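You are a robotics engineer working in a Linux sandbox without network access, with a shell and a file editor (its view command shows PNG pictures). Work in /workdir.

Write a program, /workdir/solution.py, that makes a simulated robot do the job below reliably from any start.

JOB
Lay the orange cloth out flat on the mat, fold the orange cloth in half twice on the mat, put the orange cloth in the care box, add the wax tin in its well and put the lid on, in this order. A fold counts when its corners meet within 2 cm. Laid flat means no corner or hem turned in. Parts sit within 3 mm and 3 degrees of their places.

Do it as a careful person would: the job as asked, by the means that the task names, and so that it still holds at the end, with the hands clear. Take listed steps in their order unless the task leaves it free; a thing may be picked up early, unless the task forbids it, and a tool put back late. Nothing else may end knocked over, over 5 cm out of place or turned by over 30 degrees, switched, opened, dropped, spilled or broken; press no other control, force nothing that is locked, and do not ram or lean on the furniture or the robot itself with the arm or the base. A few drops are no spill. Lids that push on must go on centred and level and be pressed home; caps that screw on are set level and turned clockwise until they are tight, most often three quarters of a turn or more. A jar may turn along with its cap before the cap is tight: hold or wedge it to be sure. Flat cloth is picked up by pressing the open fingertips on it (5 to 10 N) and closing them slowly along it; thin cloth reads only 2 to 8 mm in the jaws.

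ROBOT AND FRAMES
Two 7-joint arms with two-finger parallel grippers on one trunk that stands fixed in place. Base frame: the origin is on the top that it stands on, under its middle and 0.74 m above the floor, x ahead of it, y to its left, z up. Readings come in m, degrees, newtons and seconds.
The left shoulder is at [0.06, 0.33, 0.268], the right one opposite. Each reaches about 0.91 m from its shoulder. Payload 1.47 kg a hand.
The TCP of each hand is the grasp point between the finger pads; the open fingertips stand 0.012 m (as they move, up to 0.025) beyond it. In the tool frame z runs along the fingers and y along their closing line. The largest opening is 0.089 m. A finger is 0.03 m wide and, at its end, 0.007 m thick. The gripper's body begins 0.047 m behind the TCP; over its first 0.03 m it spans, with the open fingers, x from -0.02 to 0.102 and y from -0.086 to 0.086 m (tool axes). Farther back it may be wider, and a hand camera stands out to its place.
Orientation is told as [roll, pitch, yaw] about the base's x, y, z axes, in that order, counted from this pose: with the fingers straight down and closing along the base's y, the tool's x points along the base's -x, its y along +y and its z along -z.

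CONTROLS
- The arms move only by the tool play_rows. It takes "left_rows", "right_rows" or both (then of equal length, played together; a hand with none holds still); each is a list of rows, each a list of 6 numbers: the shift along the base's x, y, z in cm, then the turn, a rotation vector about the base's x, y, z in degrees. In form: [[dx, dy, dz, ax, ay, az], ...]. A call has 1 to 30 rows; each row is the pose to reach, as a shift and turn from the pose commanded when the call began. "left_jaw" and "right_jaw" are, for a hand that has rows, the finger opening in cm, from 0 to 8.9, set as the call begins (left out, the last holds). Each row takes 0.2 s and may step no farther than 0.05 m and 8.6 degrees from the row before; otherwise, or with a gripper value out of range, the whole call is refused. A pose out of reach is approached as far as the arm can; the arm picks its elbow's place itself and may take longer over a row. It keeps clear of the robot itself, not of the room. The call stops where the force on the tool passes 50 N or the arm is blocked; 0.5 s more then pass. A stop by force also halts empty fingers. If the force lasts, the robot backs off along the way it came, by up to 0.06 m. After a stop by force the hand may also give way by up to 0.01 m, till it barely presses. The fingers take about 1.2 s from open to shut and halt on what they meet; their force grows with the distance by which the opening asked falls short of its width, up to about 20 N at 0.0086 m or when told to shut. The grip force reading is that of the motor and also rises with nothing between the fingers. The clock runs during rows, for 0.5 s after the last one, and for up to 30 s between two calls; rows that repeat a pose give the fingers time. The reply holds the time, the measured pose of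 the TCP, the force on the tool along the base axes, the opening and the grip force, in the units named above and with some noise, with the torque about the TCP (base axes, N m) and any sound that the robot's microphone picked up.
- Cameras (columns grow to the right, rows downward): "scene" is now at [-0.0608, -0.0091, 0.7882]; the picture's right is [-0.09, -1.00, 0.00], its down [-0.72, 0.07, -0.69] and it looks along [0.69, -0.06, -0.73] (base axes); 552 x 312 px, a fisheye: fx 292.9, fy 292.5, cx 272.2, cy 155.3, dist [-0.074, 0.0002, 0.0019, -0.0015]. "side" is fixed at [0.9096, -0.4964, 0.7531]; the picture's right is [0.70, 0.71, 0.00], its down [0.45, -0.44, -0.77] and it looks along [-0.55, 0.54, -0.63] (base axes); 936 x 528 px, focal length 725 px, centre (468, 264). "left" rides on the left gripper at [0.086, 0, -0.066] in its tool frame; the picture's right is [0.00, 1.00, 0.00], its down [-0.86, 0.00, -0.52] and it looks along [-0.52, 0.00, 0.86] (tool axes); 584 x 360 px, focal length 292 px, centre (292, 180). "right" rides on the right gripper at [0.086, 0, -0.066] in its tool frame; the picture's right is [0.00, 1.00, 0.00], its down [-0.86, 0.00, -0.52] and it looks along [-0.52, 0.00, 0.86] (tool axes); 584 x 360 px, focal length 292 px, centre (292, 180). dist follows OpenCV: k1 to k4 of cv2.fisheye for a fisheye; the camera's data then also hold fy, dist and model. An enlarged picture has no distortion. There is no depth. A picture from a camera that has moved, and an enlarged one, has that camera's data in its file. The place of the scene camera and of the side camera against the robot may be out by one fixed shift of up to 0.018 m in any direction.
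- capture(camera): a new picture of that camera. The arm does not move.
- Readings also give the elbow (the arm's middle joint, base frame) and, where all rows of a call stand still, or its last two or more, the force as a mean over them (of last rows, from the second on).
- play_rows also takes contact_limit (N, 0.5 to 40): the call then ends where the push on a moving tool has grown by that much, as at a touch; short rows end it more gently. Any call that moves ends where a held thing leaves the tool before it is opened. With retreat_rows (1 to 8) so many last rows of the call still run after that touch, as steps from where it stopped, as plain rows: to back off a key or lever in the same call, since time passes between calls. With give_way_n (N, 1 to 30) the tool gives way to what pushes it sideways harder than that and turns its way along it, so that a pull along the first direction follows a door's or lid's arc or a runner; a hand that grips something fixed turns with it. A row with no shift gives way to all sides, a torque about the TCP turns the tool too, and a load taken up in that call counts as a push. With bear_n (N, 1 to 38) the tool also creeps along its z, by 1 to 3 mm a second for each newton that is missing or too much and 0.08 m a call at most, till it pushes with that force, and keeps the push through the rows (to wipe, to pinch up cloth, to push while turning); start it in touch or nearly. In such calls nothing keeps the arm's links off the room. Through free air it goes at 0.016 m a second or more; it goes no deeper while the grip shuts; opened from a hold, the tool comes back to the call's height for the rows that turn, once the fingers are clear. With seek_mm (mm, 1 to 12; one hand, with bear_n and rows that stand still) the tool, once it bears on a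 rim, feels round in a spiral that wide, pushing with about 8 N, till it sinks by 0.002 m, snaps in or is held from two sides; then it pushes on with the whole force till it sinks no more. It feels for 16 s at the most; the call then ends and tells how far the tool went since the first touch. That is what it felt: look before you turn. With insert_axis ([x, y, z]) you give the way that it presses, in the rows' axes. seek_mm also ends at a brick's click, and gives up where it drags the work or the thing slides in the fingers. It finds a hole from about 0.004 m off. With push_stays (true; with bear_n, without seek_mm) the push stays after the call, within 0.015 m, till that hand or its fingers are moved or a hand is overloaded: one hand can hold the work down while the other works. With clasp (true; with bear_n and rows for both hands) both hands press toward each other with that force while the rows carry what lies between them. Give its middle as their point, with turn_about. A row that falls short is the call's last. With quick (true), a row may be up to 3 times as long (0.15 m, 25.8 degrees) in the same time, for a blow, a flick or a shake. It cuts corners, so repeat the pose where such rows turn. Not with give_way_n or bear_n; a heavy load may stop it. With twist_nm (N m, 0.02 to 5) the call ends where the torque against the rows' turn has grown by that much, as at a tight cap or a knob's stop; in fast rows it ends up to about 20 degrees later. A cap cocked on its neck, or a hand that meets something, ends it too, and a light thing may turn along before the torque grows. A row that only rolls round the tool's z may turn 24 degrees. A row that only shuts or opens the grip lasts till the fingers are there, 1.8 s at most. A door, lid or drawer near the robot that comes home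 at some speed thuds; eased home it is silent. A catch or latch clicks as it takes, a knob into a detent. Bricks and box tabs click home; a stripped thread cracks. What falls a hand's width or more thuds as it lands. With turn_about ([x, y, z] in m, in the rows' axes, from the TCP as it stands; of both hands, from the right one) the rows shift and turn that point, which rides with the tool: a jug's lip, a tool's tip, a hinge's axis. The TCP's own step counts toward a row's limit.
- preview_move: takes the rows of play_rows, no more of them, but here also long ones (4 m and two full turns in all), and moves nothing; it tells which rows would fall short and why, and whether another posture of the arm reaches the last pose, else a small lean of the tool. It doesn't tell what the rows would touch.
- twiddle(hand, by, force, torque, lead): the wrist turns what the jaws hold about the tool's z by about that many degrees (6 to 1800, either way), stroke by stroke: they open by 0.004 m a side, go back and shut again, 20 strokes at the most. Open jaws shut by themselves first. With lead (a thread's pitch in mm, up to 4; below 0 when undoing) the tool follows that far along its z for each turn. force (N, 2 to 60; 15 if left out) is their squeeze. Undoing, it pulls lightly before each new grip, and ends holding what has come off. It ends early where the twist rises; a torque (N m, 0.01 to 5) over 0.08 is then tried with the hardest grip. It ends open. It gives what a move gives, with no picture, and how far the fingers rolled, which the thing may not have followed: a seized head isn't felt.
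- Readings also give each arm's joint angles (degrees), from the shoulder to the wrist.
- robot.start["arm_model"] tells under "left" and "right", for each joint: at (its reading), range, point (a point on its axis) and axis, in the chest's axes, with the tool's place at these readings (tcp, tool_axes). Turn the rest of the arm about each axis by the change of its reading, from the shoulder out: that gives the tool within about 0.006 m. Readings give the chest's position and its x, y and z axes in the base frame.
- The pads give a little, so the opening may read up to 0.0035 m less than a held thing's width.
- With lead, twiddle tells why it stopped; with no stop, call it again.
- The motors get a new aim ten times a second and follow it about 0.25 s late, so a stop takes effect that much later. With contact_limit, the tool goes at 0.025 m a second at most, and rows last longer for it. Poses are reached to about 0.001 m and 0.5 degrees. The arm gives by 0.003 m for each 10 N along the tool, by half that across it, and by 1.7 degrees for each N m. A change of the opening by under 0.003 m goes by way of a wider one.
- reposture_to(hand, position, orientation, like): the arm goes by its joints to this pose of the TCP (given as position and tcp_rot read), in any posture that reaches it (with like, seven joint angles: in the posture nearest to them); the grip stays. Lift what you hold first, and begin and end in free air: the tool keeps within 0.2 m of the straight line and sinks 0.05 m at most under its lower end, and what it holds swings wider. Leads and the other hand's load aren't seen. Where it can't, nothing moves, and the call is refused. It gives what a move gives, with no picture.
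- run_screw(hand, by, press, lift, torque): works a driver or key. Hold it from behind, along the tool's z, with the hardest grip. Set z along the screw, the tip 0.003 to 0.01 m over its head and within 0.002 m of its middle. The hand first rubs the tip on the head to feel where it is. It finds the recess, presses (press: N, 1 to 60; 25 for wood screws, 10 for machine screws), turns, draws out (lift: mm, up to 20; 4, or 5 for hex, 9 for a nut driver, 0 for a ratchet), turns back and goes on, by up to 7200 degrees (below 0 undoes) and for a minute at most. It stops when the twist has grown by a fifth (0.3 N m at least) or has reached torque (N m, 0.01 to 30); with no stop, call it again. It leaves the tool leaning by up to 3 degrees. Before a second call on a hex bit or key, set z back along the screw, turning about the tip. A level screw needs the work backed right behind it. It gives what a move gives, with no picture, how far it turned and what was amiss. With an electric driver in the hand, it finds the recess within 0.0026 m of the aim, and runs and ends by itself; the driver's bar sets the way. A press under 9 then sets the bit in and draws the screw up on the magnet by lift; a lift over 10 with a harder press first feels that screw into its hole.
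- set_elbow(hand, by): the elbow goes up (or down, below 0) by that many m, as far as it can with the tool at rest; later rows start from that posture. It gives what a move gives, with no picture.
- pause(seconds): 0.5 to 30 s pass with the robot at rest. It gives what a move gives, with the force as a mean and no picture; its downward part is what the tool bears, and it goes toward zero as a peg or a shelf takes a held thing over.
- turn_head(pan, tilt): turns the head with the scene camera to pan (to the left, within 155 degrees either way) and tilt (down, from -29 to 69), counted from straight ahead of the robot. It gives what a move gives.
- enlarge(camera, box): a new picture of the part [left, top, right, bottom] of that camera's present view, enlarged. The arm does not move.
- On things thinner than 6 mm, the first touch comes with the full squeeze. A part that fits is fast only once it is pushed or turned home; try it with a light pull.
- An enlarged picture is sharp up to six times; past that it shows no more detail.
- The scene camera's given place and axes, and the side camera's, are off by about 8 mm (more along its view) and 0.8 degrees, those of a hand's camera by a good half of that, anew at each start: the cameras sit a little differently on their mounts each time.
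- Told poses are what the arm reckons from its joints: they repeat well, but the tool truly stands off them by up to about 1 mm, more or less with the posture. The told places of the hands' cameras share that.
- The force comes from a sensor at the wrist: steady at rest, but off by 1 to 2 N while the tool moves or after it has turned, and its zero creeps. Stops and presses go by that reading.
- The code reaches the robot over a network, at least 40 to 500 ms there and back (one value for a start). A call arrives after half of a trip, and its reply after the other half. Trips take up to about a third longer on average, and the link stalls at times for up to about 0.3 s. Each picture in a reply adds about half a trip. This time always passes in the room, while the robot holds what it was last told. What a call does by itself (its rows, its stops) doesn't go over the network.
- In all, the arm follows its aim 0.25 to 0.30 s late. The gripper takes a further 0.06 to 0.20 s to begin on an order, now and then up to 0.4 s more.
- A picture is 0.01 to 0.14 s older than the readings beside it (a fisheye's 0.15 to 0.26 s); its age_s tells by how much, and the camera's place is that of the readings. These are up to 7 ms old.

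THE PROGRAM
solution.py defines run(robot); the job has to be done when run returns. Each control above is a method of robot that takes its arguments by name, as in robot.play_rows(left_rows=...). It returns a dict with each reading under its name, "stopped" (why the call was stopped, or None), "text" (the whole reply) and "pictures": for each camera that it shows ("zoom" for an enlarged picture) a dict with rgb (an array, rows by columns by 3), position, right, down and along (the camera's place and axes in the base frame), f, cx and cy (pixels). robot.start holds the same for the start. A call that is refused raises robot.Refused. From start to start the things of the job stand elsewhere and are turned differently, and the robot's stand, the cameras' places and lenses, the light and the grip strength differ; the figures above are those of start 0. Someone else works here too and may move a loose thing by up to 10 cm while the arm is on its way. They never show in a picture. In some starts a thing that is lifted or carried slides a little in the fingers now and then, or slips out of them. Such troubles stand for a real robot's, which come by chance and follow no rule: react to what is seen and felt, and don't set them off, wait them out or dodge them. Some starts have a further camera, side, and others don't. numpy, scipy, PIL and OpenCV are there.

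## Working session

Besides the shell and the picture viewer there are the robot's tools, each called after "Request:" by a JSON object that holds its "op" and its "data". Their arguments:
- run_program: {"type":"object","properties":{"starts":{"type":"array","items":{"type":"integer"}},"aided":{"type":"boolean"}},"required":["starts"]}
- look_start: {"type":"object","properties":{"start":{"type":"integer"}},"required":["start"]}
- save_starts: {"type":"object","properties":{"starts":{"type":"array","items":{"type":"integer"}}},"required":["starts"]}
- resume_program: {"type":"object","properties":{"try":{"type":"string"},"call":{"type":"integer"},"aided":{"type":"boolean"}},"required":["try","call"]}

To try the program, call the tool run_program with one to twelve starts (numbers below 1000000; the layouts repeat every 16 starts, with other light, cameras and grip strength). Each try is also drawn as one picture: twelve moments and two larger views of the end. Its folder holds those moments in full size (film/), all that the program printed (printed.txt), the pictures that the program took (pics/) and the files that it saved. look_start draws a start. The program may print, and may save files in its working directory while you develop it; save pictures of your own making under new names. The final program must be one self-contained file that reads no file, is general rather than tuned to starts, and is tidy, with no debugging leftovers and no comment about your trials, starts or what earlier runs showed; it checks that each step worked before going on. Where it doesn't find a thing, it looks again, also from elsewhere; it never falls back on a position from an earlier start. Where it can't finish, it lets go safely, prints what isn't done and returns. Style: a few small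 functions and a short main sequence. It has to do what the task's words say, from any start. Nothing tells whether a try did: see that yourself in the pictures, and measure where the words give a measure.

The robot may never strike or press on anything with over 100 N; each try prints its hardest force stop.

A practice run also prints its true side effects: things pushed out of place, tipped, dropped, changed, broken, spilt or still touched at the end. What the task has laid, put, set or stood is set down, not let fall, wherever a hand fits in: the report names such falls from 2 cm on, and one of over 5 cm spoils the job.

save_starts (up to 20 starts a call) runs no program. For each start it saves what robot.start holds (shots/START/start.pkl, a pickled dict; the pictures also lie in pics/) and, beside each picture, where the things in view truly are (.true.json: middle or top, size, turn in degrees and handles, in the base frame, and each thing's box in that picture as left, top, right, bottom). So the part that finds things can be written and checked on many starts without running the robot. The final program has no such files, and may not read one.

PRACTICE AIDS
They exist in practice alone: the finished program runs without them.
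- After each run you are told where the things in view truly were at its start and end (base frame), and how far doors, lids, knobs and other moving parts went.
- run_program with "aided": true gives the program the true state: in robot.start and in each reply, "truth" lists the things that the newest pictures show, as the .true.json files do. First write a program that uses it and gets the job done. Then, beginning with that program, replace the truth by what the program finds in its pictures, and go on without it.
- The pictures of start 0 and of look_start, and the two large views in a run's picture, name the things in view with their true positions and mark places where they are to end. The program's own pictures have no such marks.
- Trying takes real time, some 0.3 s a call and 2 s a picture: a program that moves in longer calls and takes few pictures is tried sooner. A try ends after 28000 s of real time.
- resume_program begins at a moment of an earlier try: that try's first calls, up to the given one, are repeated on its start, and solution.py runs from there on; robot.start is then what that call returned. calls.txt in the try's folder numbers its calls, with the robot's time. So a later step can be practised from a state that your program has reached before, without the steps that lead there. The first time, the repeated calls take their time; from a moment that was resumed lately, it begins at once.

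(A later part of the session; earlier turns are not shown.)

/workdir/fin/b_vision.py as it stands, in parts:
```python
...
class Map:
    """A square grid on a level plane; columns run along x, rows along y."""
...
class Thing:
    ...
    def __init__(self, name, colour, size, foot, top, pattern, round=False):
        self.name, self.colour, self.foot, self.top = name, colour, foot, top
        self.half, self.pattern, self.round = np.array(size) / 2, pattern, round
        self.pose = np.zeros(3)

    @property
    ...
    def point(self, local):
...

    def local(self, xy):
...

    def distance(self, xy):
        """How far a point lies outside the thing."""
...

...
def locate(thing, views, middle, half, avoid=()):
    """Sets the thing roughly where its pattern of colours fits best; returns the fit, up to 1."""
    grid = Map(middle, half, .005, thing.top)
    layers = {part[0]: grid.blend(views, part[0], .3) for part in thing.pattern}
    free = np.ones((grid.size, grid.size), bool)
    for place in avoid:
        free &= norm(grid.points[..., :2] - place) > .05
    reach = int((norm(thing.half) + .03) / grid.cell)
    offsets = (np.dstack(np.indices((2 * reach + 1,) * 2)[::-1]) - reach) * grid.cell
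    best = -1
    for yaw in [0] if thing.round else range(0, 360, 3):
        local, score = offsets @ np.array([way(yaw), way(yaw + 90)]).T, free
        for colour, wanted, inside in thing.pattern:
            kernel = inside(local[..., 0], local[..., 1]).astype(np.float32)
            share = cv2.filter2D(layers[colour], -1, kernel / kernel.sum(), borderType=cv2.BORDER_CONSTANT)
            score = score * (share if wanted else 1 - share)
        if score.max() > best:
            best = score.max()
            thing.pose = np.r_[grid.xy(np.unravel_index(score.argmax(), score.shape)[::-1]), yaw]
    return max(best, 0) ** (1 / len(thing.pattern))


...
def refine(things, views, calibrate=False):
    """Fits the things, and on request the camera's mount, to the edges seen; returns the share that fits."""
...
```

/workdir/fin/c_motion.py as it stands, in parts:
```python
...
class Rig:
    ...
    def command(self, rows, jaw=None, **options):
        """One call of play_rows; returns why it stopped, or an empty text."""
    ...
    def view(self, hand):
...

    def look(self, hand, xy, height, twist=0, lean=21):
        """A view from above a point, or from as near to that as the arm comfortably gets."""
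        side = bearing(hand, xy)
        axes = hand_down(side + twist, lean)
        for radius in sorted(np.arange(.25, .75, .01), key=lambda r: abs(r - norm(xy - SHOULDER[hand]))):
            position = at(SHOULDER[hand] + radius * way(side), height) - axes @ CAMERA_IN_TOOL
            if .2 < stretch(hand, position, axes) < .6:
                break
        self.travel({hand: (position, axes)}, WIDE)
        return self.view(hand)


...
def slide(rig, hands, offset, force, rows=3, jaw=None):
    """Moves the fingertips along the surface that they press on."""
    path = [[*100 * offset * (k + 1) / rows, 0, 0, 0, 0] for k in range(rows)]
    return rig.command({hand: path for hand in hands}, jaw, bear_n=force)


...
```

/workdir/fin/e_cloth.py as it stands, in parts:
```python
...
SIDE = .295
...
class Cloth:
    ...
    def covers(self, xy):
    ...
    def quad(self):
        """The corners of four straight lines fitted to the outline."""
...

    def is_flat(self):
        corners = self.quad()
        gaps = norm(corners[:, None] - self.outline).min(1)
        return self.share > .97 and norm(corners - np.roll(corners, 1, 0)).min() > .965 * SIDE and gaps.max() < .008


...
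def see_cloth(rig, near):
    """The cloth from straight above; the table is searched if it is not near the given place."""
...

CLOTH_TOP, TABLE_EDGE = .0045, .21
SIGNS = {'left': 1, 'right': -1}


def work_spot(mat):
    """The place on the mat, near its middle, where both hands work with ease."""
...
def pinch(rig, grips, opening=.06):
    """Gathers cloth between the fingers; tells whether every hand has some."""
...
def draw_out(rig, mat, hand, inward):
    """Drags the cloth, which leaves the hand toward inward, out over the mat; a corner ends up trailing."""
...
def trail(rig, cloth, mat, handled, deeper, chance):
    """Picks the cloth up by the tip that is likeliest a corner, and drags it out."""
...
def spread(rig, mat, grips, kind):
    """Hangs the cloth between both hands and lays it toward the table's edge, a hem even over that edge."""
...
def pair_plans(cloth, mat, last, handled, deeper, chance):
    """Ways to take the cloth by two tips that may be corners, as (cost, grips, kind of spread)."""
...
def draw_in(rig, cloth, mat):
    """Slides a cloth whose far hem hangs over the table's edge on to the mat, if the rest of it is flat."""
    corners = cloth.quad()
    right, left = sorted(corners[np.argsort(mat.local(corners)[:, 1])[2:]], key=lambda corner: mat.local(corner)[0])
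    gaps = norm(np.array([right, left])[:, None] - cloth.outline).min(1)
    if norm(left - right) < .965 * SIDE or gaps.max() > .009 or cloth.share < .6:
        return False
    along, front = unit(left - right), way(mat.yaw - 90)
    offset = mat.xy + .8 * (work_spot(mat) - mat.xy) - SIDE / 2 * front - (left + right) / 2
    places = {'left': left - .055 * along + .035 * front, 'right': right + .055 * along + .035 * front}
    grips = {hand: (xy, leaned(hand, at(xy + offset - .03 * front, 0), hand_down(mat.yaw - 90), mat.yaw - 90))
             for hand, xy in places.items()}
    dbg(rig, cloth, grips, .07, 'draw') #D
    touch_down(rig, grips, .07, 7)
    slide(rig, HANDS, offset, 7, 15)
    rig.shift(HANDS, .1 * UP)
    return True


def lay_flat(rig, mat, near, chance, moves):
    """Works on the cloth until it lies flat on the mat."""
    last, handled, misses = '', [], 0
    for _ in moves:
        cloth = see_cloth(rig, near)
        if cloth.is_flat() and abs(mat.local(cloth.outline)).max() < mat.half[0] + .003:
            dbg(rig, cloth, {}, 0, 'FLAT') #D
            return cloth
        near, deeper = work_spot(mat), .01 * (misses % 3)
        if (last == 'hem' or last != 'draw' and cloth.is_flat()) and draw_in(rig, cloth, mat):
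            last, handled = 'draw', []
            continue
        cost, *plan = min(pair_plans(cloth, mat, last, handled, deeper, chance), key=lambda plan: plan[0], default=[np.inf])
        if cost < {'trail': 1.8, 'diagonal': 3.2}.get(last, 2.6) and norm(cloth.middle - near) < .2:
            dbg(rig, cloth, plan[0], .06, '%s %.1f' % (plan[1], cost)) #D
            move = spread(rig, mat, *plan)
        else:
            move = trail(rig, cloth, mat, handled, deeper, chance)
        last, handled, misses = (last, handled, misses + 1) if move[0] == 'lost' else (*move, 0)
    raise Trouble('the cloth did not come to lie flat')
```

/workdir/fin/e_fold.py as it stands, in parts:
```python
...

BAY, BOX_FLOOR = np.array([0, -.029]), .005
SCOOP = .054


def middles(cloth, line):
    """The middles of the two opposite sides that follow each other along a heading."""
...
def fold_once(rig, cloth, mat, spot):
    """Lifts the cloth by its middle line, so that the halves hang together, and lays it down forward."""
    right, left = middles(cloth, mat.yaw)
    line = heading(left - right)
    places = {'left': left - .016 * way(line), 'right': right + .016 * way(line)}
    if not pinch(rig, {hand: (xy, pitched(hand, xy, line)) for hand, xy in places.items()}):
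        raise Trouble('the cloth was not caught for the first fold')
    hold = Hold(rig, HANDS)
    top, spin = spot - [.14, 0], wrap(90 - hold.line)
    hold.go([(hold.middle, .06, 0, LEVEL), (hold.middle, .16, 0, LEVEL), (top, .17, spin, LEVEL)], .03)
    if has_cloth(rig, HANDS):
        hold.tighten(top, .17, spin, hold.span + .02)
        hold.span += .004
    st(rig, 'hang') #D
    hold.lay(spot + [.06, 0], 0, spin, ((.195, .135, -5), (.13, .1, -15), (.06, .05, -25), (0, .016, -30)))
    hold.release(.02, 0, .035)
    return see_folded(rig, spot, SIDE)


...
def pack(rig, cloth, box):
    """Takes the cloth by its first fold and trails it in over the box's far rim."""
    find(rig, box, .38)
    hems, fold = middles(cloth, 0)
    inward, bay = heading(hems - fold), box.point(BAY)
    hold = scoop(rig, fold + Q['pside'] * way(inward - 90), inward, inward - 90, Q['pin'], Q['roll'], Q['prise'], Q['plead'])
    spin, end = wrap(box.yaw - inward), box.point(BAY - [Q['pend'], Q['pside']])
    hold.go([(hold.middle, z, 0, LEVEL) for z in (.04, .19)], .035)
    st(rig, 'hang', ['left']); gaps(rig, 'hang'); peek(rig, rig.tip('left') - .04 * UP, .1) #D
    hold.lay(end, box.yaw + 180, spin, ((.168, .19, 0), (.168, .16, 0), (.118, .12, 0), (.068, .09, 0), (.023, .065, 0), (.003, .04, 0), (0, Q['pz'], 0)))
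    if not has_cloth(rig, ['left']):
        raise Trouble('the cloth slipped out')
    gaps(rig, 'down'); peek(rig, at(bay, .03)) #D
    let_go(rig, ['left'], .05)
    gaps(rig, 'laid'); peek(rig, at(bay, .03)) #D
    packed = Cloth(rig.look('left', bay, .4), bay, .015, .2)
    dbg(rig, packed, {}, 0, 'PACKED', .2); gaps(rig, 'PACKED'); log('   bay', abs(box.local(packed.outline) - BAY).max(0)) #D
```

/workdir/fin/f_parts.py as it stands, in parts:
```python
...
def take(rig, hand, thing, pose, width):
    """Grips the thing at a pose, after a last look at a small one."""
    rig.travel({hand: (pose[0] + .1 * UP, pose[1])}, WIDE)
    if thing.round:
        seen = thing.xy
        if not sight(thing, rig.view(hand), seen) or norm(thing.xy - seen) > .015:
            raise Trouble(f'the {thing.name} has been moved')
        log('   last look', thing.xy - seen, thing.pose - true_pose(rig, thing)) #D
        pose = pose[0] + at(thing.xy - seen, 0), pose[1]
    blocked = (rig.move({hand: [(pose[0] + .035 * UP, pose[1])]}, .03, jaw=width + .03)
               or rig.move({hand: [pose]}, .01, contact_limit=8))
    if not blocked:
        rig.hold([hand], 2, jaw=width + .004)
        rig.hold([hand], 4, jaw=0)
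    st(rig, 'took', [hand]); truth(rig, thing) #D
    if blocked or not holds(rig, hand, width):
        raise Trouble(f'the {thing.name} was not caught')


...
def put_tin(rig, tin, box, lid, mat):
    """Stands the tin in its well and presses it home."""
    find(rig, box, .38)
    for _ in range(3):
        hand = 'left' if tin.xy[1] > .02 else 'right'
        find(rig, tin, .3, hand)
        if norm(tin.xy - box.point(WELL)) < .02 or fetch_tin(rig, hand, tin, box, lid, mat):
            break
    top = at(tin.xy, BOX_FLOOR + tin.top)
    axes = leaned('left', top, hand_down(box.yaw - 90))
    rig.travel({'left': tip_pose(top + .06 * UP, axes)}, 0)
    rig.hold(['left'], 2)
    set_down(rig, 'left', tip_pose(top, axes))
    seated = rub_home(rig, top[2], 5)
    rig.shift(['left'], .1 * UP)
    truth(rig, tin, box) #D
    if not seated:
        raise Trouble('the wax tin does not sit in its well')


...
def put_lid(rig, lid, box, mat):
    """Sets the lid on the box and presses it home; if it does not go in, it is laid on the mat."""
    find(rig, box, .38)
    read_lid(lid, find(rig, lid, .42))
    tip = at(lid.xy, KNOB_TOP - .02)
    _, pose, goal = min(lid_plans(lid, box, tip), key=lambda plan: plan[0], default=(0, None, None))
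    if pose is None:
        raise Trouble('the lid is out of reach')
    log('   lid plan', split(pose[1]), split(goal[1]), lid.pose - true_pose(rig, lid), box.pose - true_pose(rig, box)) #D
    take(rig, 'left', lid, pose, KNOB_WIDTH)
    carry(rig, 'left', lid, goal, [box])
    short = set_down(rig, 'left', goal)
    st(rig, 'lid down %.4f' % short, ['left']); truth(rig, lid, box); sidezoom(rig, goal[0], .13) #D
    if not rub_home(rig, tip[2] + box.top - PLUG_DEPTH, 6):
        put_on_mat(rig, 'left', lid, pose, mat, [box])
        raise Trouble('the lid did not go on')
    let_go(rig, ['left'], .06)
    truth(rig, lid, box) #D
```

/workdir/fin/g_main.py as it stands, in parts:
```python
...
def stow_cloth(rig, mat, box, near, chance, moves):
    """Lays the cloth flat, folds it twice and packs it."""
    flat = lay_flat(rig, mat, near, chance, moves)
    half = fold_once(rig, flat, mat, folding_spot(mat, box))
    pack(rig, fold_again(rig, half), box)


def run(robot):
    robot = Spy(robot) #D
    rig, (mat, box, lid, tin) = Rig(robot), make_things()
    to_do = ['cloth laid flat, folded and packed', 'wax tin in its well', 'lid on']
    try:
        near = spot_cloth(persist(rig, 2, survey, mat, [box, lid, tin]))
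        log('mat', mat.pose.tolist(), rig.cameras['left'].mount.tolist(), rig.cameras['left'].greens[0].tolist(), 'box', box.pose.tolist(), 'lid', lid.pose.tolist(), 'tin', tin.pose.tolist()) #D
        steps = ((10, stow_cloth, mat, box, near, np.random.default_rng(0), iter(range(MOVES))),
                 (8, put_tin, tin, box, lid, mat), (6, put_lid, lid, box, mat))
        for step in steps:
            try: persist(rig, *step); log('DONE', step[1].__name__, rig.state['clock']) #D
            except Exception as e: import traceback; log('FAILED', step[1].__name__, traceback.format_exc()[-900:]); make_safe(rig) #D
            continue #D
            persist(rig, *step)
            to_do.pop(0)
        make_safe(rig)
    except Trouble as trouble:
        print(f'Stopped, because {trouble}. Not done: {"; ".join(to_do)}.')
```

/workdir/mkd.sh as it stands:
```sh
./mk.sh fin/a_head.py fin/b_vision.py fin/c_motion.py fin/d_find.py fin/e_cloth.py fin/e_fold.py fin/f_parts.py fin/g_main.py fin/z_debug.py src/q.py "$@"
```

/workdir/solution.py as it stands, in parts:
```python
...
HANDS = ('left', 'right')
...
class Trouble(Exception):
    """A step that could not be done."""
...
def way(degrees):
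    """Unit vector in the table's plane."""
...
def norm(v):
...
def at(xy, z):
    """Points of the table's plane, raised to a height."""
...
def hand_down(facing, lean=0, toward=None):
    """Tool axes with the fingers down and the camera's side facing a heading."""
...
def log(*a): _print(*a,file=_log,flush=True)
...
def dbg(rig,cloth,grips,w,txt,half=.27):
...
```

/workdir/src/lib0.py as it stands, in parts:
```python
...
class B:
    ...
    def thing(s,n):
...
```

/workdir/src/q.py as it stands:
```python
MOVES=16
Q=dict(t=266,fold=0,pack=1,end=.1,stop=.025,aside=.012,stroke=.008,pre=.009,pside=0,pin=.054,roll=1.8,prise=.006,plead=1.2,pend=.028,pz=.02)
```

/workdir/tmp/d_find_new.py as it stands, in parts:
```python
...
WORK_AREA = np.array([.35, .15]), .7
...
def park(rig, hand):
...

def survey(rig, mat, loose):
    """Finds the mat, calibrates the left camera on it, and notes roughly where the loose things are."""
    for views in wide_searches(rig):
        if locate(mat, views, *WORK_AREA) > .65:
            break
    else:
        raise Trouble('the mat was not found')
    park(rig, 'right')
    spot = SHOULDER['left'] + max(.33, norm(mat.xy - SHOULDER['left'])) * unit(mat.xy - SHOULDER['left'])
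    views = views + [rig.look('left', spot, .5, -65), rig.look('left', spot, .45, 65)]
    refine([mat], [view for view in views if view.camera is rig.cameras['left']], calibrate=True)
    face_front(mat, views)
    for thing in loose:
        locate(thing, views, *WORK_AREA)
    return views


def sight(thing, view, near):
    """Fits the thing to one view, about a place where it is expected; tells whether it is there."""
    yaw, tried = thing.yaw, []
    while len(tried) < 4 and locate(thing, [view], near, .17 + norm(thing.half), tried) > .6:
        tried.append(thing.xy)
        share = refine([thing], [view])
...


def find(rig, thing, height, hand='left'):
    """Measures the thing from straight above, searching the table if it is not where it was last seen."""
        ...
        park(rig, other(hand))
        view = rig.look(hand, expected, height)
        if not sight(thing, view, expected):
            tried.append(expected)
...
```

View /workdir/tmp/m.png

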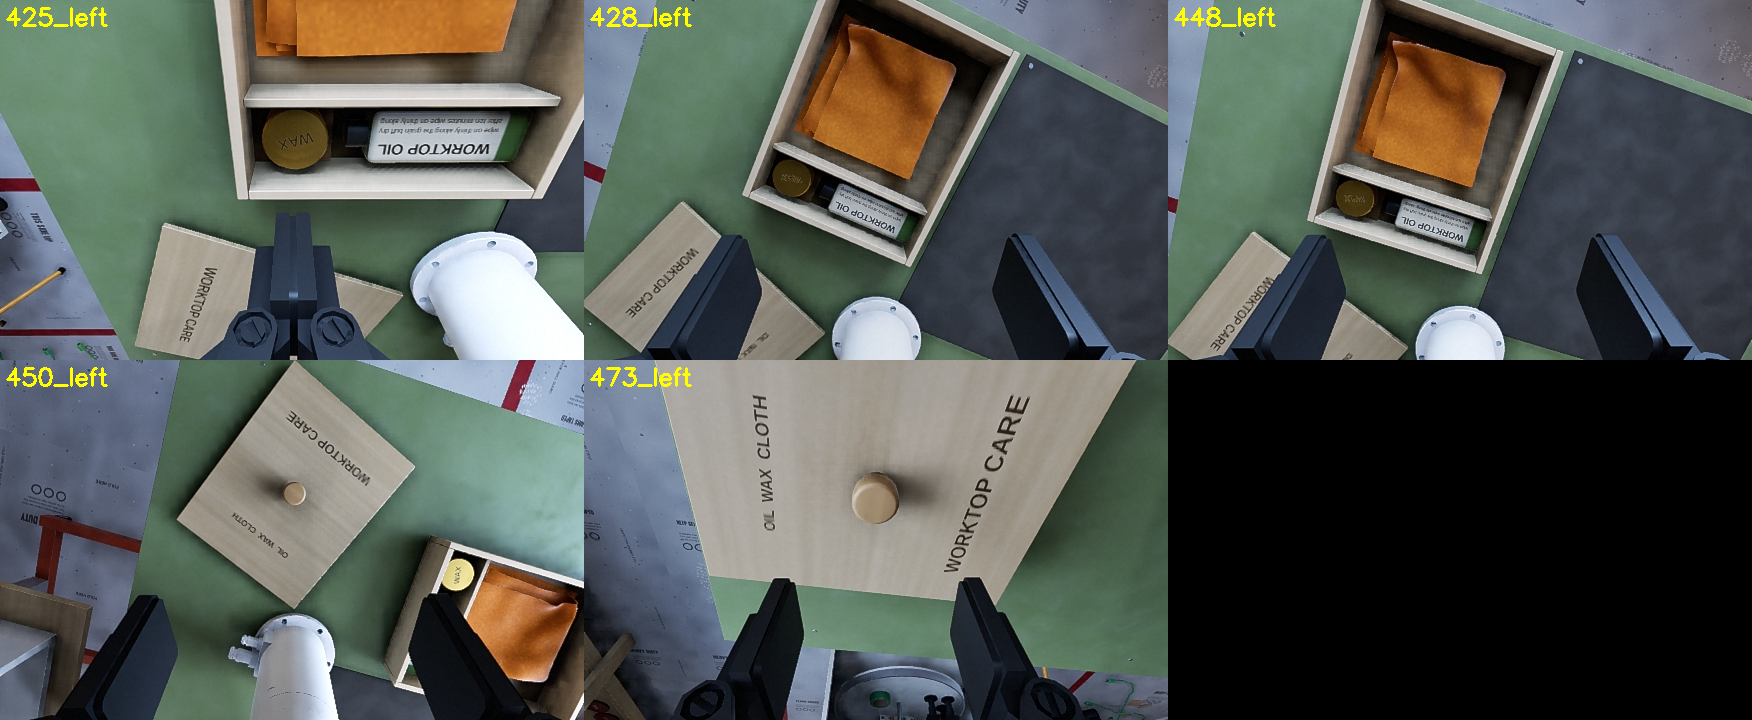

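```bash
cd /workdir && python3 - <<'E'
s=open('tmp/d_find_new.py').read()
i=s.index('def sight('); j=s.index('def find(')
s=s[:i]+'''def sight(thing, view):
    """Fits the thing to one view, about the place where it was last seen; tells whether it is there."""
    known, tried, fits = thing.pose.copy(), [], []
    while len(tried) < 3 and locate(thing, [view], known[:2], .17 + norm(thing.half), tried) > .6:
        tried.append(thing.xy)
        fits.append((refine([thing], [view]), thing.pose))
    log('   sight', thing.name, [('%.2f' % a, b) for a, b in fits]) #D
    share, pose = max(fits, key=lambda fit: fit[0], default=(0, None))
    thing.pose = pose if share > .42 else known
    return share > .42


'''+s[j:]
s=s.replace("sight(thing, view, expected)","sight(thing, view)")
s=s.replace("""def survey(rig, mat, loose):
    \"\"\"Finds the mat, calibrates the left camera on it, and notes roughly where the loose things are.\"\"\"""","""def survey(rig, mat, box, loose):
    \"\"\"Finds the mat and the box, calibrates the left camera, and notes roughly where the loose things are.\"\"\"""")
s=s.replace("""    for thing in loose:
        locate(thing, views, *WORK_AREA)
    return views""","""    for thing in (box, *loose):
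        locate(thing, views, *WORK_AREA)
    find(rig, box)
    box.yaws = box.yaw + np.arange(-30, 31, 3)
    return views""")
s=s.replace("def find(rig, thing, height, hand='left'):","def find(rig, thing, hand='left'):").replace("rig.look(hand, expected, height)","rig.look(hand, expected, .3 if thing.round else .43)")
open('fin/d_find.py','w').write(s)

s=open('fin/b_vision.py').read()
s=s.replace("        self.pose = np.zeros(3)\n","        self.pose, self.yaws = np.zeros(3), [0] if round else range(0, 360, 3)\n").replace("for yaw in [0] if thing.round else range(0, 360, 3):","for yaw in thing.yaws:")
open('fin/b_vision.py','w').write(s)

s=open('fin/c_motion.py').read()
s=s.replace("twist=0, lean=21):","twist=0, lean=24):")
s=s.replace('''    """Moves the fingertips along the surface that they press on."""
    path = [[*100 * offset * (k + 1) / rows, 0, 0, 0, 0] for k in range(rows)]
    return rig.command({hand: path for hand in hands}, jaw, bear_n=force)''','''    """Moves the fingertips along the surface that they press on, by one offset or by one for each hand."""
    return rig.command({hand: [[*100 * whole * (k + 1) / rows, 0, 0, 0, 0] for k in range(rows)]
                        for hand, whole in zip(hands, np.broadcast_to(offset, (len(hands), 2)))}, jaw, bear_n=force)''')
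open('fin/c_motion.py','w').write(s)

s=open('fin/f_parts.py').read()
s=s.replace("find(rig, box, .38)","find(rig, box)").replace("find(rig, tin, .3, hand)","find(rig, tin, hand)").replace("find(rig, lid, .42)","find(rig, lid)").replace("sight(thing, rig.view(hand), seen)","sight(thing, rig.view(hand))")
s=s.replace("hand = 'left' if tin.xy[1] > .02 else 'right'","hand = 'left' if tin.xy[1] > .02 or mat.distance(tin.xy) == 0 else 'right'")
s=s.replace("""            break
    top = at(tin.xy""","""            break
    else:
        raise Trouble('the wax tin did not get to its well')
    top = at(tin.xy""")
open('fin/f_parts.py','w').write(s)

s=open('fin/e_cloth.py').read()
s=s.replace('''    def is_flat(self):
        corners = self.quad()
        gaps = norm(corners[:, None] - self.outline).min(1)
        return self.share > .97 and norm(corners - np.roll(corners, 1, 0)).min() > .965 * SIDE and gaps.max() < .008
''','''    def is_flat(self, least):
        """Whether it shows at least that share of its area, four full sides and four corners."""
        corners = self.quad()
        gaps = norm(corners[:, None] - self.outline).min(1)
        return self.share > least and norm(corners - np.roll(corners, 1, 0)).min() > least * SIDE and gaps.max() < .01
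''')
s=s.replace('''    offset = mat.xy + .8 * (work_spot(mat) - mat.xy) - SIDE / 2 * front - (left + right) / 2
''','''    hem = mat.xy + .6 * (work_spot(mat) - mat.xy) - (SIDE / 2 + .008) * front
    offsets = hem + np.outer((1, -1), (SIDE / 2 + .004) * way(mat.yaw)) - [left, right]
''')
s=s.replace("at(xy + offset - .03 * front, 0)","at(xy + offset - .03 * front, 0)").replace("for hand, xy in places.items()}\n    dbg(rig, cloth, grips, .07, 'draw')","for (hand, xy), offset in zip(places.items(), offsets)}\n    dbg(rig, cloth, grips, .07, 'draw')").replace("slide(rig, HANDS, offset, 7, 15)","slide(rig, HANDS, offsets, 7, 15)")
s=s.replace('''"""Slides a cloth whose far hem hangs over the table's edge on to the mat, if the rest of it is flat."""''','''"""Slides the cloth squarely on to the mat by its near hem, if that hem lies flat."""''')
i=s.index('def lay_flat(')
s=s[:i]+'''def take_out(rig, cloth, mat, box):
    """Takes the cloth out of the box again."""
    places = box.point(BAY + Map(np.zeros(2), .045, .005, 0).points[..., :2].reshape(-1, 2))
    xy = places[np.argmin(norm(places - cloth.middle) - cloth.covers(places[None])[0])]
    park(rig, 'right')
    if pinch(rig, {'left': (xy, hand_down(box.yaw - 90))}):
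        return draw_out(rig, mat, 'left', box.yaw)
    return 'lost', []


def lay_flat(rig, mat, box, near, chance, moves):
    """Works on the cloth until it lies flat on the mat."""
    last, handled, misses, draws = '', [], 0, 0
    for _ in moves:
        cloth = see_cloth(rig, near)
        flat, reach = cloth.is_flat(max(.98 - .01 * draws, .945)), mat.local(cloth.outline)
        if flat and abs(reach).max() < mat.half[0] + .002:
            dbg(rig, cloth, {}, 0, 'FLAT') #D
            return cloth
        near, deeper = work_spot(mat), .01 * (misses % 3)
        if last != 'redraw' and (flat or reach[:, 1].min() < .01 - TABLE_EDGE) and draw_in(rig, cloth, mat):
            last, handled, draws = 'redraw' if last == 'draw' else 'draw', [], draws + 1
            continue
        cost, *plan = min(pair_plans(cloth, mat, last, handled, deeper, chance), key=lambda plan: plan[0], default=[np.inf])
        if box.distance(cloth.middle) == 0:
            dbg(rig, cloth, {}, 0, 'out') #D
            move = take_out(rig, cloth, mat, box)
        elif cost < {'trail': 1.8, 'diagonal': 3.2}.get(last, 2.6) and norm(cloth.middle - near) < .2:
            dbg(rig, cloth, plan[0], .06, '%s %.1f' % (plan[1], cost)) #D
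            move = spread(rig, mat, *plan)
        else:
            move = trail(rig, cloth, mat, handled, deeper, chance)
        last, handled, misses = (last, handled, misses + 1) if move[0] == 'lost' else (*move, 0)
    raise Trouble('the cloth did not come to lie flat')


'''
s=s.replace("CLOTH_TOP, TABLE_EDGE = .0045, .21\n","CLOTH_TOP, TABLE_EDGE = .0045, .21\nBAY, BAY_HALF, BOX_FLOOR = np.array([0, -.029]), np.array([.0975, .0935]), .005\n")
open('fin/e_cloth.py','w').write(s)

s=open('fin/e_fold.py').read()
s=s.replace("BAY, BOX_FLOOR = np.array([0, -.029]), .005\nSCOOP = .054\n\n\n","").replace("find(rig, box, .38)","find(rig, box)")
s=s.replace("""log('   bay', abs(box.local(packed.outline) - BAY).max(0)) #D
""","""log('   bay', abs(box.local(packed.outline) - BAY).max(0)) #D
    if not .2 < packed.share < .29 or (abs(box.local(packed.outline) - BAY) > BAY_HALF + .006).any():
        raise Trouble('the cloth does not lie neatly in the box')
""")
open('fin/e_fold.py','w').write(s)

s=open('fin/g_main.py').read()
s=s.replace("lay_flat(rig, mat, near,","lay_flat(rig, mat, box, near,").replace("survey, mat, [box, lid, tin])","survey, mat, box, [lid, tin])")
open('fin/g_main.py','w').write(s)
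E
sed -i 's/^MOVES=16/MOVES=18/' src/q.py; echo "PEEK=False" >> src/q.py; ./mkd.sh; python3 -c "import ast;ast.parse(open('solution.py').read())"; grep -n "is_flat\|def draw_in" -A0 solution.py; sed -n '/^def draw_in/,/^def take_out/p' solution.py
```

```text
17:16:05
633:    def is_flat(self, least):
--
878:def draw_in(rig, cloth, mat):
--
913:        flat, reach = cloth.is_flat(max(.98 - .01 * draws, .945)), mat.local(cloth.outline)
def draw_in(rig, cloth, mat):
    """Slides the cloth squarely on to the mat by its near hem, if that hem lies flat."""
    corners = cloth.quad()
    right, left = sorted(corners[np.argsort(mat.local(corners)[:, 1])[2:]], key=lambda corner: mat.local(corner)[0])
    gaps = norm(np.array([right, left])[:, None] - cloth.outline).min(1)
    if norm(left - right) < .965 * SIDE or gaps.max() > .009 or cloth.share < .6:
        return False
    along, front = unit(left - right), way(mat.yaw - 90)
    hem = mat.xy + .6 * (work_spot(mat) - mat.xy) - (SIDE / 2 + .008) * front
    offsets = hem + np.outer((1, -1), (SIDE / 2 + .004) * way(mat.yaw)) - [left, right]
    places = {'left': left - .055 * along + .035 * front, 'right': right + .055 * along + .035 * front}
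    grips = {hand: (xy, leaned(hand, at(xy + offset - .03 * front, 0), hand_down(mat.yaw - 90), mat.yaw - 90))
             for (hand, xy), offset in zip(places.items(), offsets)}
    dbg(rig, cloth, grips, .07, 'draw') #D
    touch_down(rig, grips, .07, 7)
    slide(rig, HANDS, offsets, 7, 15)
    rig.shift(HANDS, .1 * UP)
    return True


def take_out(rig, cloth, mat, box):
```

Request:
{"op": "run_program", "data": {"starts": [7,11,14,15,20,29,28,18,24,16,17,25], "aided": true}}

```text
start 7: the program ran to its end; ended at 1760 s after 902 calls; force stops 0; side effects: none; picture: runs/057_start7/film.png
truly, at the start (base frame, m): orange cloth middle [0.209, -0.176, 0.02], its own corners [[0.148, -0.266, 0.006], [0.24, -0.213, 0.002], [0.208, -0.081, 0.001], [0.164, -0.203, 0.064]], 23% lying open; mat top [0.403, 0.064, 0.003], turned 45.0 degrees; care box top [0.681, 0.245, 0.005], turned 45.0 degrees; wax tin middle [0.094, 0.063, 0.016], turned -118.0 degrees; box lid middle [0.473, 0.528, 0.02], turned -26.0 degrees; oil flask middle [0.57, 0.312, 0.018], turned 45.0 degrees; care box middle [0.66, 0.266, 0.028], turned 45.0 degrees
truly, at the end (base frame, m): orange cloth middle [0.405, 0.065, 0.004], its own corners [[0.405, 0.273, 0.004], [0.2, 0.058, 0.004], [0.406, -0.137, 0.012], [0.613, 0.058, 0.006]], 100% lying open; mat top [0.403, 0.064, 0.003], turned 45.0 degrees; care box top [0.682, 0.245, 0.005], turned 45.0 degrees; wax tin middle [0.366, 0.016, 0.02], turned -90.0 degrees; box lid middle [0.661, 0.265, 0.07], turned -135.0 degrees; oil flask middle [0.571, 0.312, 0.018], turned 45.0 degrees

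start 11: the program ran to its end; ended at 1101 s after 942 calls; force stops 3, the hardest at 50 N; side effects: none; picture: runs/057_start11/film.png
truly, at the start (base frame, m): orange cloth middle [0.333, -0.186, 0.026], its own corners [[0.374, -0.289, 0.002], [0.373, -0.183, 0.004], [0.231, -0.134, 0.001], [0.391, -0.199, 0.042]], 17% lying open; mat top [0.29, 0.18, 0.003], turned 90.0 degrees; care box top [0.359, 0.505, 0.005], turned 90.0 degrees; wax tin middle [0.112, -0.176, 0.016], turned -125.0 degrees; box lid middle [0.016, 0.607, 0.02], turned -122.0 degrees; care box middle [0.329, 0.505, 0.028], turned 90.0 degrees; oil flask middle [0.233, 0.474, 0.018], turned 90.0 degrees
truly, at the end (base frame, m): orange cloth middle [0.345, 0.538, 0.024], its own corners [[0.282, 0.534, 0.006], [0.421, 0.587, 0.006], [0.448, 0.566, 0.007], [0.283, 0.56, 0.006]], 25% lying open; mat top [0.29, 0.18, 0.003], turned 90.0 degrees; care box top [0.359, 0.505, 0.005], turned 90.0 degrees; wax tin middle [0.234, 0.571, 0.021], turned -50.0 degrees; box lid middle [0.016, 0.607, 0.02], turned -122.0 degrees; care box middle [0.329, 0.505, 0.028], turned 90.0 degrees; oil flask middle [0.233, 0.474, 0.018], turned 90.0 degrees

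start 14: the program ran to its end; ended at 455 s after 244 calls; force stops 0; side effects: none; picture: runs/057_start14/film.png
truly, at the start (base frame, m): orange cloth middle [0.228, -0.239, 0.025], its own corners [[0.222, -0.348, 0.001], [0.234, -0.231, 0.001], [0.178, -0.154, 0.001], [0.219, -0.282, 0.091]], 20% lying open; mat top [0.403, 0.064, 0.003], turned 45.0 degrees; care box top [0.681, 0.245, 0.005], turned 45.0 degrees; wax tin middle [0.135, -0.011, 0.016], turned -37.0 degrees; box lid middle [0.485, 0.55, 0.02], turned -80.0 degrees; oil flask middle [0.57, 0.312, 0.018], turned 45.0 degrees; care box middle [0.66, 0.266, 0.028], turned 45.0 degrees
truly, at the end (base frame, m): orange cloth middle [0.686, 0.252, 0.009], its own corners [[0.786, 0.26, 0.006], [0.774, 0.262, 0.012], [0.785, 0.256, 0.011], [0.788, 0.256, 0.009]], 27% lying open; mat top [0.403, 0.064, 0.003], turned 45.0 degrees; care box top [0.68, 0.244, 0.005], turned 45.0 degrees; wax tin middle [0.638, 0.38, 0.021], turned -60.0 degrees; box lid middle [0.659, 0.264, 0.07], turned 45.0 degrees; oil flask middle [0.566, 0.308, 0.018], turned 46.0 degrees

start 15: the program ran to its end; ended at 1010 s after 488 calls; force stops 1, the hardest at 50 N; side effects: none; picture: runs/057_start15/film.png
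truly, at the start (base frame, m): orange cloth middle [0.378, -0.145, 0.019], its own corners [[0.41, -0.254, 0.001], [0.39, -0.157, 0.001], [0.279, -0.104, 0.001], [0.47, -0.097, 0.001]], 27% lying open; mat top [0.29, 0.18, 0.003], turned 90.0 degrees; care box top [0.359, 0.505, 0.005], turned 90.0 degrees; wax tin middle [0.102, -0.081, 0.016], turned -62.0 degrees; box lid middle [-0.004, 0.521, 0.02], turned -87.0 degrees; care box middle [0.329, 0.505, 0.028], turned 90.0 degrees; oil flask middle [0.233, 0.474, 0.018], turned 90.0 degrees
truly, at the end (base frame, m): orange cloth middle [0.326, 0.174, 0.012], its own corners [[0.398, 0.134, 0.016], [0.303, 0.008, 0.016], [0.283, 0.078, 0.004], [0.291, 0.323, 0.009]], 33% lying open; mat top [0.29, 0.18, 0.003], turned 90.0 degrees; care box top [0.359, 0.504, 0.005], turned 90.0 degrees; wax tin middle [0.233, 0.573, 0.021], turned -25.0 degrees; box lid middle [0.33, 0.503, 0.073], turned 89.0 degrees; care box middle [0.329, 0.504, 0.028], turned 90.0 degrees; oil flask middle [0.233, 0.474, 0.018], turned 90.0 degrees

start 20: the program ran to its end; ended at 885 s after 404 calls; force stops 4, the hardest at 50 N; side effects: none; picture: runs/057_start20/film.png
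truly, at the start (base frame, m): orange cloth middle [0.379, -0.179, 0.02], its own corners [[0.411, -0.291, 0.001], [0.414, -0.195, 0.004], [0.278, -0.149, 0.001], [0.458, -0.134, 0.001]], 28% lying open; mat top [0.29, 0.18, 0.003], turned 90.0 degrees; care box top [0.359, 0.505, 0.005], turned 90.0 degrees; wax tin middle [0.108, -0.1, 0.016], turned 55.0 degrees; box lid middle [-0.012, 0.545, 0.02], turned 16.0 degrees; care box middle [0.329, 0.505, 0.028], turned 90.0 degrees; oil flask middle [0.233, 0.474, 0.018], turned 90.0 degrees
truly, at the end (base frame, m): orange cloth middle [0.353, 0.078, 0.008], its own corners [[0.398, 0.01, 0.019], [0.436, 0.212, 0.006], [0.21, 0.216, 0.007], [0.244, -0.01, 0.029]], 71% lying open; mat top [0.29, 0.18, 0.003], turned 90.0 degrees; care box top [0.359, 0.505, 0.005], turned 90.0 degrees; wax tin middle [0.235, 0.574, 0.021], turned 107.0 degrees; box lid middle [0.329, 0.505, 0.07], turned 90.0 degrees; care box middle [0.329, 0.505, 0.028], turned 90.0 degrees; oil flask middle [0.233, 0.471, 0.018], turned 90.0 degrees

start 29: the program ran to its end; ended at 904 s after 421 calls; force stops 2, the hardest at 50 N; side effects: none; picture: runs/057_start29/film.png
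truly, at the start (base frame, m): orange cloth middle [0.349, -0.117, 0.021], its own corners [[0.431, -0.186, 0.001], [0.383, -0.111, 0.002], [0.252, -0.11, 0.001], [0.328, -0.057, 0.045]], 20% lying open; mat top [0.29, 0.18, 0.003], turned 90.0 degrees; care box top [0.358, 0.505, 0.005], turned 90.0 degrees; wax tin middle [0.055, -0.079, 0.016], turned 78.0 degrees; box lid middle [-0.011, 0.614, 0.02], turned 64.0 degrees; care box middle [0.329, 0.505, 0.028], turned 90.0 degrees; oil flask middle [0.232, 0.474, 0.018], turned 90.0 degrees
truly, at the end (base frame, m): orange cloth middle [0.328, 0.127, 0.011], its own corners [[0.329, 0.339, 0.029], [0.241, 0.073, 0.007], [0.387, -0.066, 0.001], [0.218, 0.078, 0.004]], 46% lying open; mat top [0.29, 0.18, 0.003], turned 90.0 degrees; care box top [0.361, 0.505, 0.005], turned 92.0 degrees; wax tin middle [0.235, 0.57, 0.021], turned 106.0 degrees; box lid middle [0.331, 0.505, 0.07], turned 92.0 degrees; care box middle [0.332, 0.504, 0.028], turned 92.0 degrees; oil flask middle [0.236, 0.467, 0.018], turned 92.0 degrees

start 28: the program ran to its end; ended at 1029 s after 456 calls; force stops 3, the hardest at 50 N; side effects: none; picture: runs/057_start28/film.png
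truly, at the start (base frame, m): orange cloth middle [0.386, -0.185, 0.018], its own corners [[0.383, -0.314, 0.006], [0.408, -0.206, 0.001], [0.292, -0.121, 0.001], [0.496, -0.147, 0.001]], 31% lying open; mat top [0.29, 0.13, 0.003], turned 90.0 degrees; care box top [0.358, 0.455, 0.005], turned 90.0 degrees; wax tin middle [0.119, -0.134, 0.016], turned 64.0 degrees; box lid middle [-0.008, 0.561, 0.02], turned 158.0 degrees; care box middle [0.329, 0.455, 0.028], turned 90.0 degrees; oil flask middle [0.232, 0.424, 0.018], turned 90.0 degrees
truly, at the end (base frame, m): orange cloth middle [0.358, 0.453, 0.009], its own corners [[0.42, 0.529, 0.006], [0.415, 0.526, 0.013], [0.43, 0.523, 0.012], [0.429, 0.524, 0.011]], 27% lying open; mat top [0.29, 0.13, 0.003], turned 90.0 degrees; care box top [0.358, 0.455, 0.005], turned 90.0 degrees; wax tin middle [0.26, 0.077, 0.019], turned 55.0 degrees; box lid middle [0.329, 0.454, 0.07], turned 90.0 degrees; care box middle [0.329, 0.455, 0.028], turned 90.0 degrees; oil flask middle [0.232, 0.424, 0.018], turned 90.0 degrees

start 18: the program ran to its end; ended at 454 s after 220 calls; force stops 0; side effects: none; picture: runs/057_start18/film.png
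truly, at the start (base frame, m): orange cloth middle [0.18, -0.14, 0.021], its own corners [[0.123, -0.242, 0.001], [0.181, -0.156, 0.001], [0.136, -0.042, 0.001], [0.274, -0.172, 0.001]], 27% lying open; mat top [0.403, 0.064, 0.003], turned 45.0 degrees; care box top [0.681, 0.245, 0.005], turned 45.0 degrees; wax tin middle [0.237, 0.33, 0.016], turned 64.0 degrees; box lid middle [0.488, 0.581, 0.02], turned 144.0 degrees; oil flask middle [0.57, 0.312, 0.018], turned 45.0 degrees; care box middle [0.66, 0.266, 0.028], turned 45.0 degrees
truly, at the end (base frame, m): orange cloth middle [0.684, 0.266, 0.021], its own corners [[0.671, 0.323, 0.007], [0.784, 0.237, 0.01], [0.786, 0.227, 0.006], [0.679, 0.322, 0.006]], 24% lying open; mat top [0.403, 0.064, 0.003], turned 45.0 degrees; care box top [0.681, 0.245, 0.005], turned 45.0 degrees; wax tin middle [0.639, 0.381, 0.021], turned 20.0 degrees; box lid middle [0.661, 0.265, 0.07], turned 45.0 degrees; oil flask middle [0.569, 0.312, 0.018], turned 45.0 degrees

start 24: the program ran to its end; ended at 488 s after 289 calls; force stops 0; side effects: none; picture: runs/057_start24/film.png
truly, at the start (base frame, m): orange cloth middle [0.259, -0.222, 0.023], its own corners [[0.194, -0.311, 0.001], [0.282, -0.239, 0.002], [0.234, -0.137, 0.001], [0.287, -0.286, 0.032]], 20% lying open; mat top [0.403, 0.064, 0.003], turned 45.0 degrees; care box top [0.681, 0.245, 0.005], turned 45.0 degrees; wax tin middle [0.297, 0.349, 0.016], turned 73.0 degrees; box lid middle [0.469, 0.557, 0.02], turned -18.0 degrees; oil flask middle [0.57, 0.312, 0.018], turned 45.0 degrees; care box middle [0.66, 0.266, 0.028], turned 45.0 degrees
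truly, at the end (base frame, m): orange cloth middle [0.679, 0.27, 0.021], its own corners [[0.642, 0.327, 0.006], [0.758, 0.301, 0.006], [0.793, 0.257, 0.01], [0.659, 0.31, 0.006]], 24% lying open; mat top [0.403, 0.064, 0.003], turned 45.0 degrees; care box top [0.68, 0.244, 0.005], turned 46.0 degrees; wax tin middle [0.634, 0.38, 0.021], turned 31.0 degrees; box lid middle [0.659, 0.263, 0.07], turned 46.0 degrees; oil flask middle [0.566, 0.307, 0.018], turned 46.0 degrees

start 16: the program ran to its end; ended at 1048 s after 538 calls; force stops 0; side effects: none; picture: runs/057_start16/film.png
truly, at the start (base frame, m): orange cloth middle [0.223, -0.203, 0.02], its own corners [[0.155, -0.285, 0.001], [0.232, -0.215, 0.001], [0.22, -0.117, 0.001], [0.168, -0.154, 0.034]], 22% lying open; mat top [0.403, 0.064, 0.003], turned 45.0 degrees; care box top [0.681, 0.245, 0.005], turned 45.0 degrees; wax tin middle [0.056, -0.077, 0.016], turned 25.0 degrees; box lid middle [0.394, 0.484, 0.02], turned -58.0 degrees; oil flask middle [0.57, 0.312, 0.018], turned 45.0 degrees; care box middle [0.66, 0.266, 0.028], turned 45.0 degrees
truly, at the end (base frame, m): orange cloth middle [0.693, 0.232, 0.012], its own corners [[0.793, 0.221, 0.02], [0.789, 0.242, 0.008], [0.791, 0.244, 0.006], [0.773, 0.234, 0.012]], 27% lying open; mat top [0.403, 0.064, 0.003], turned 45.0 degrees; care box top [0.684, 0.242, 0.005], turned 45.0 degrees; box lid middle [0.657, 0.258, 0.073], turned 45.0 degrees; oil flask middle [0.57, 0.307, 0.018], turned 45.0 degrees

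start 17: the program ran to its end; ended at 781 s after 384 calls; force stops 0; side effects: none; picture: runs/057_start17/film.png
truly, at the start (base frame, m): orange cloth middle [0.193, -0.182, 0.018], its own corners [[0.171, -0.296, 0.004], [0.229, -0.208, 0.002], [0.15, -0.085, 0.001], [0.113, -0.187, 0.023]], 25% lying open; mat top [0.403, 0.064, 0.003], turned 45.0 degrees; care box top [0.681, 0.245, 0.005], turned 45.0 degrees; wax tin middle [0.107, -0.023, 0.016], turned 157.0 degrees; box lid middle [0.485, 0.556, 0.02], turned -18.0 degrees; oil flask middle [0.57, 0.312, 0.018], turned 45.0 degrees; care box middle [0.66, 0.266, 0.028], turned 45.0 degrees
truly, at the end (base frame, m): orange cloth middle [0.679, 0.241, 0.009], its own corners [[0.78, 0.248, 0.006], [0.78, 0.243, 0.006], [0.777, 0.235, 0.01], [0.769, 0.251, 0.013]], 26% lying open; mat top [0.403, 0.064, 0.003], turned 45.0 degrees; care box top [0.682, 0.245, 0.005], turned 44.0 degrees; wax tin middle [0.642, 0.384, 0.021], turned 119.0 degrees; box lid middle [0.665, 0.27, 0.073], turned 44.0 degrees; oil flask middle [0.571, 0.313, 0.018], turned 44.0 degrees

start 25: the program ran to its end; ended at 960 s after 420 calls; force stops 1, the hardest at 50 N; side effects: none; picture: runs/057_start25/film.png
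truly, at the start (base frame, m): orange cloth middle [0.372, -0.189, 0.017], its own corners [[0.357, -0.3, 0.001], [0.364, -0.204, 0.001], [0.281, -0.125, 0.001], [0.492, -0.16, 0.001]], 33% lying open; mat top [0.29, 0.18, 0.003], turned 90.0 degrees; care box top [0.359, 0.505, 0.005], turned 90.0 degrees; wax tin middle [0.153, -0.107, 0.016], turned -87.0 degrees; box lid middle [0.009, 0.589, 0.02], turned 49.0 degrees; care box middle [0.329, 0.505, 0.028], turned 90.0 degrees; oil flask middle [0.233, 0.474, 0.018], turned 90.0 degrees
truly, at the end (base frame, m): orange cloth middle [0.357, 0.116, 0.005], its own corners [[0.234, 0.273, 0.004], [0.419, 0.235, 0.006], [0.439, -0.033, 0.002], [0.209, -0.022, 0.003]], 85% lying open; mat top [0.29, 0.18, 0.003], turned 90.0 degrees; care box top [0.357, 0.509, 0.005], turned 88.0 degrees; wax tin middle [0.232, 0.582, 0.021], turned -57.0 degrees; box lid middle [0.327, 0.511, 0.07], turned 88.0 degrees; care box middle [0.328, 0.51, 0.028], turned 88.0 degrees; oil flask middle [0.231, 0.481, 0.018], turned 89.0 degrees
```

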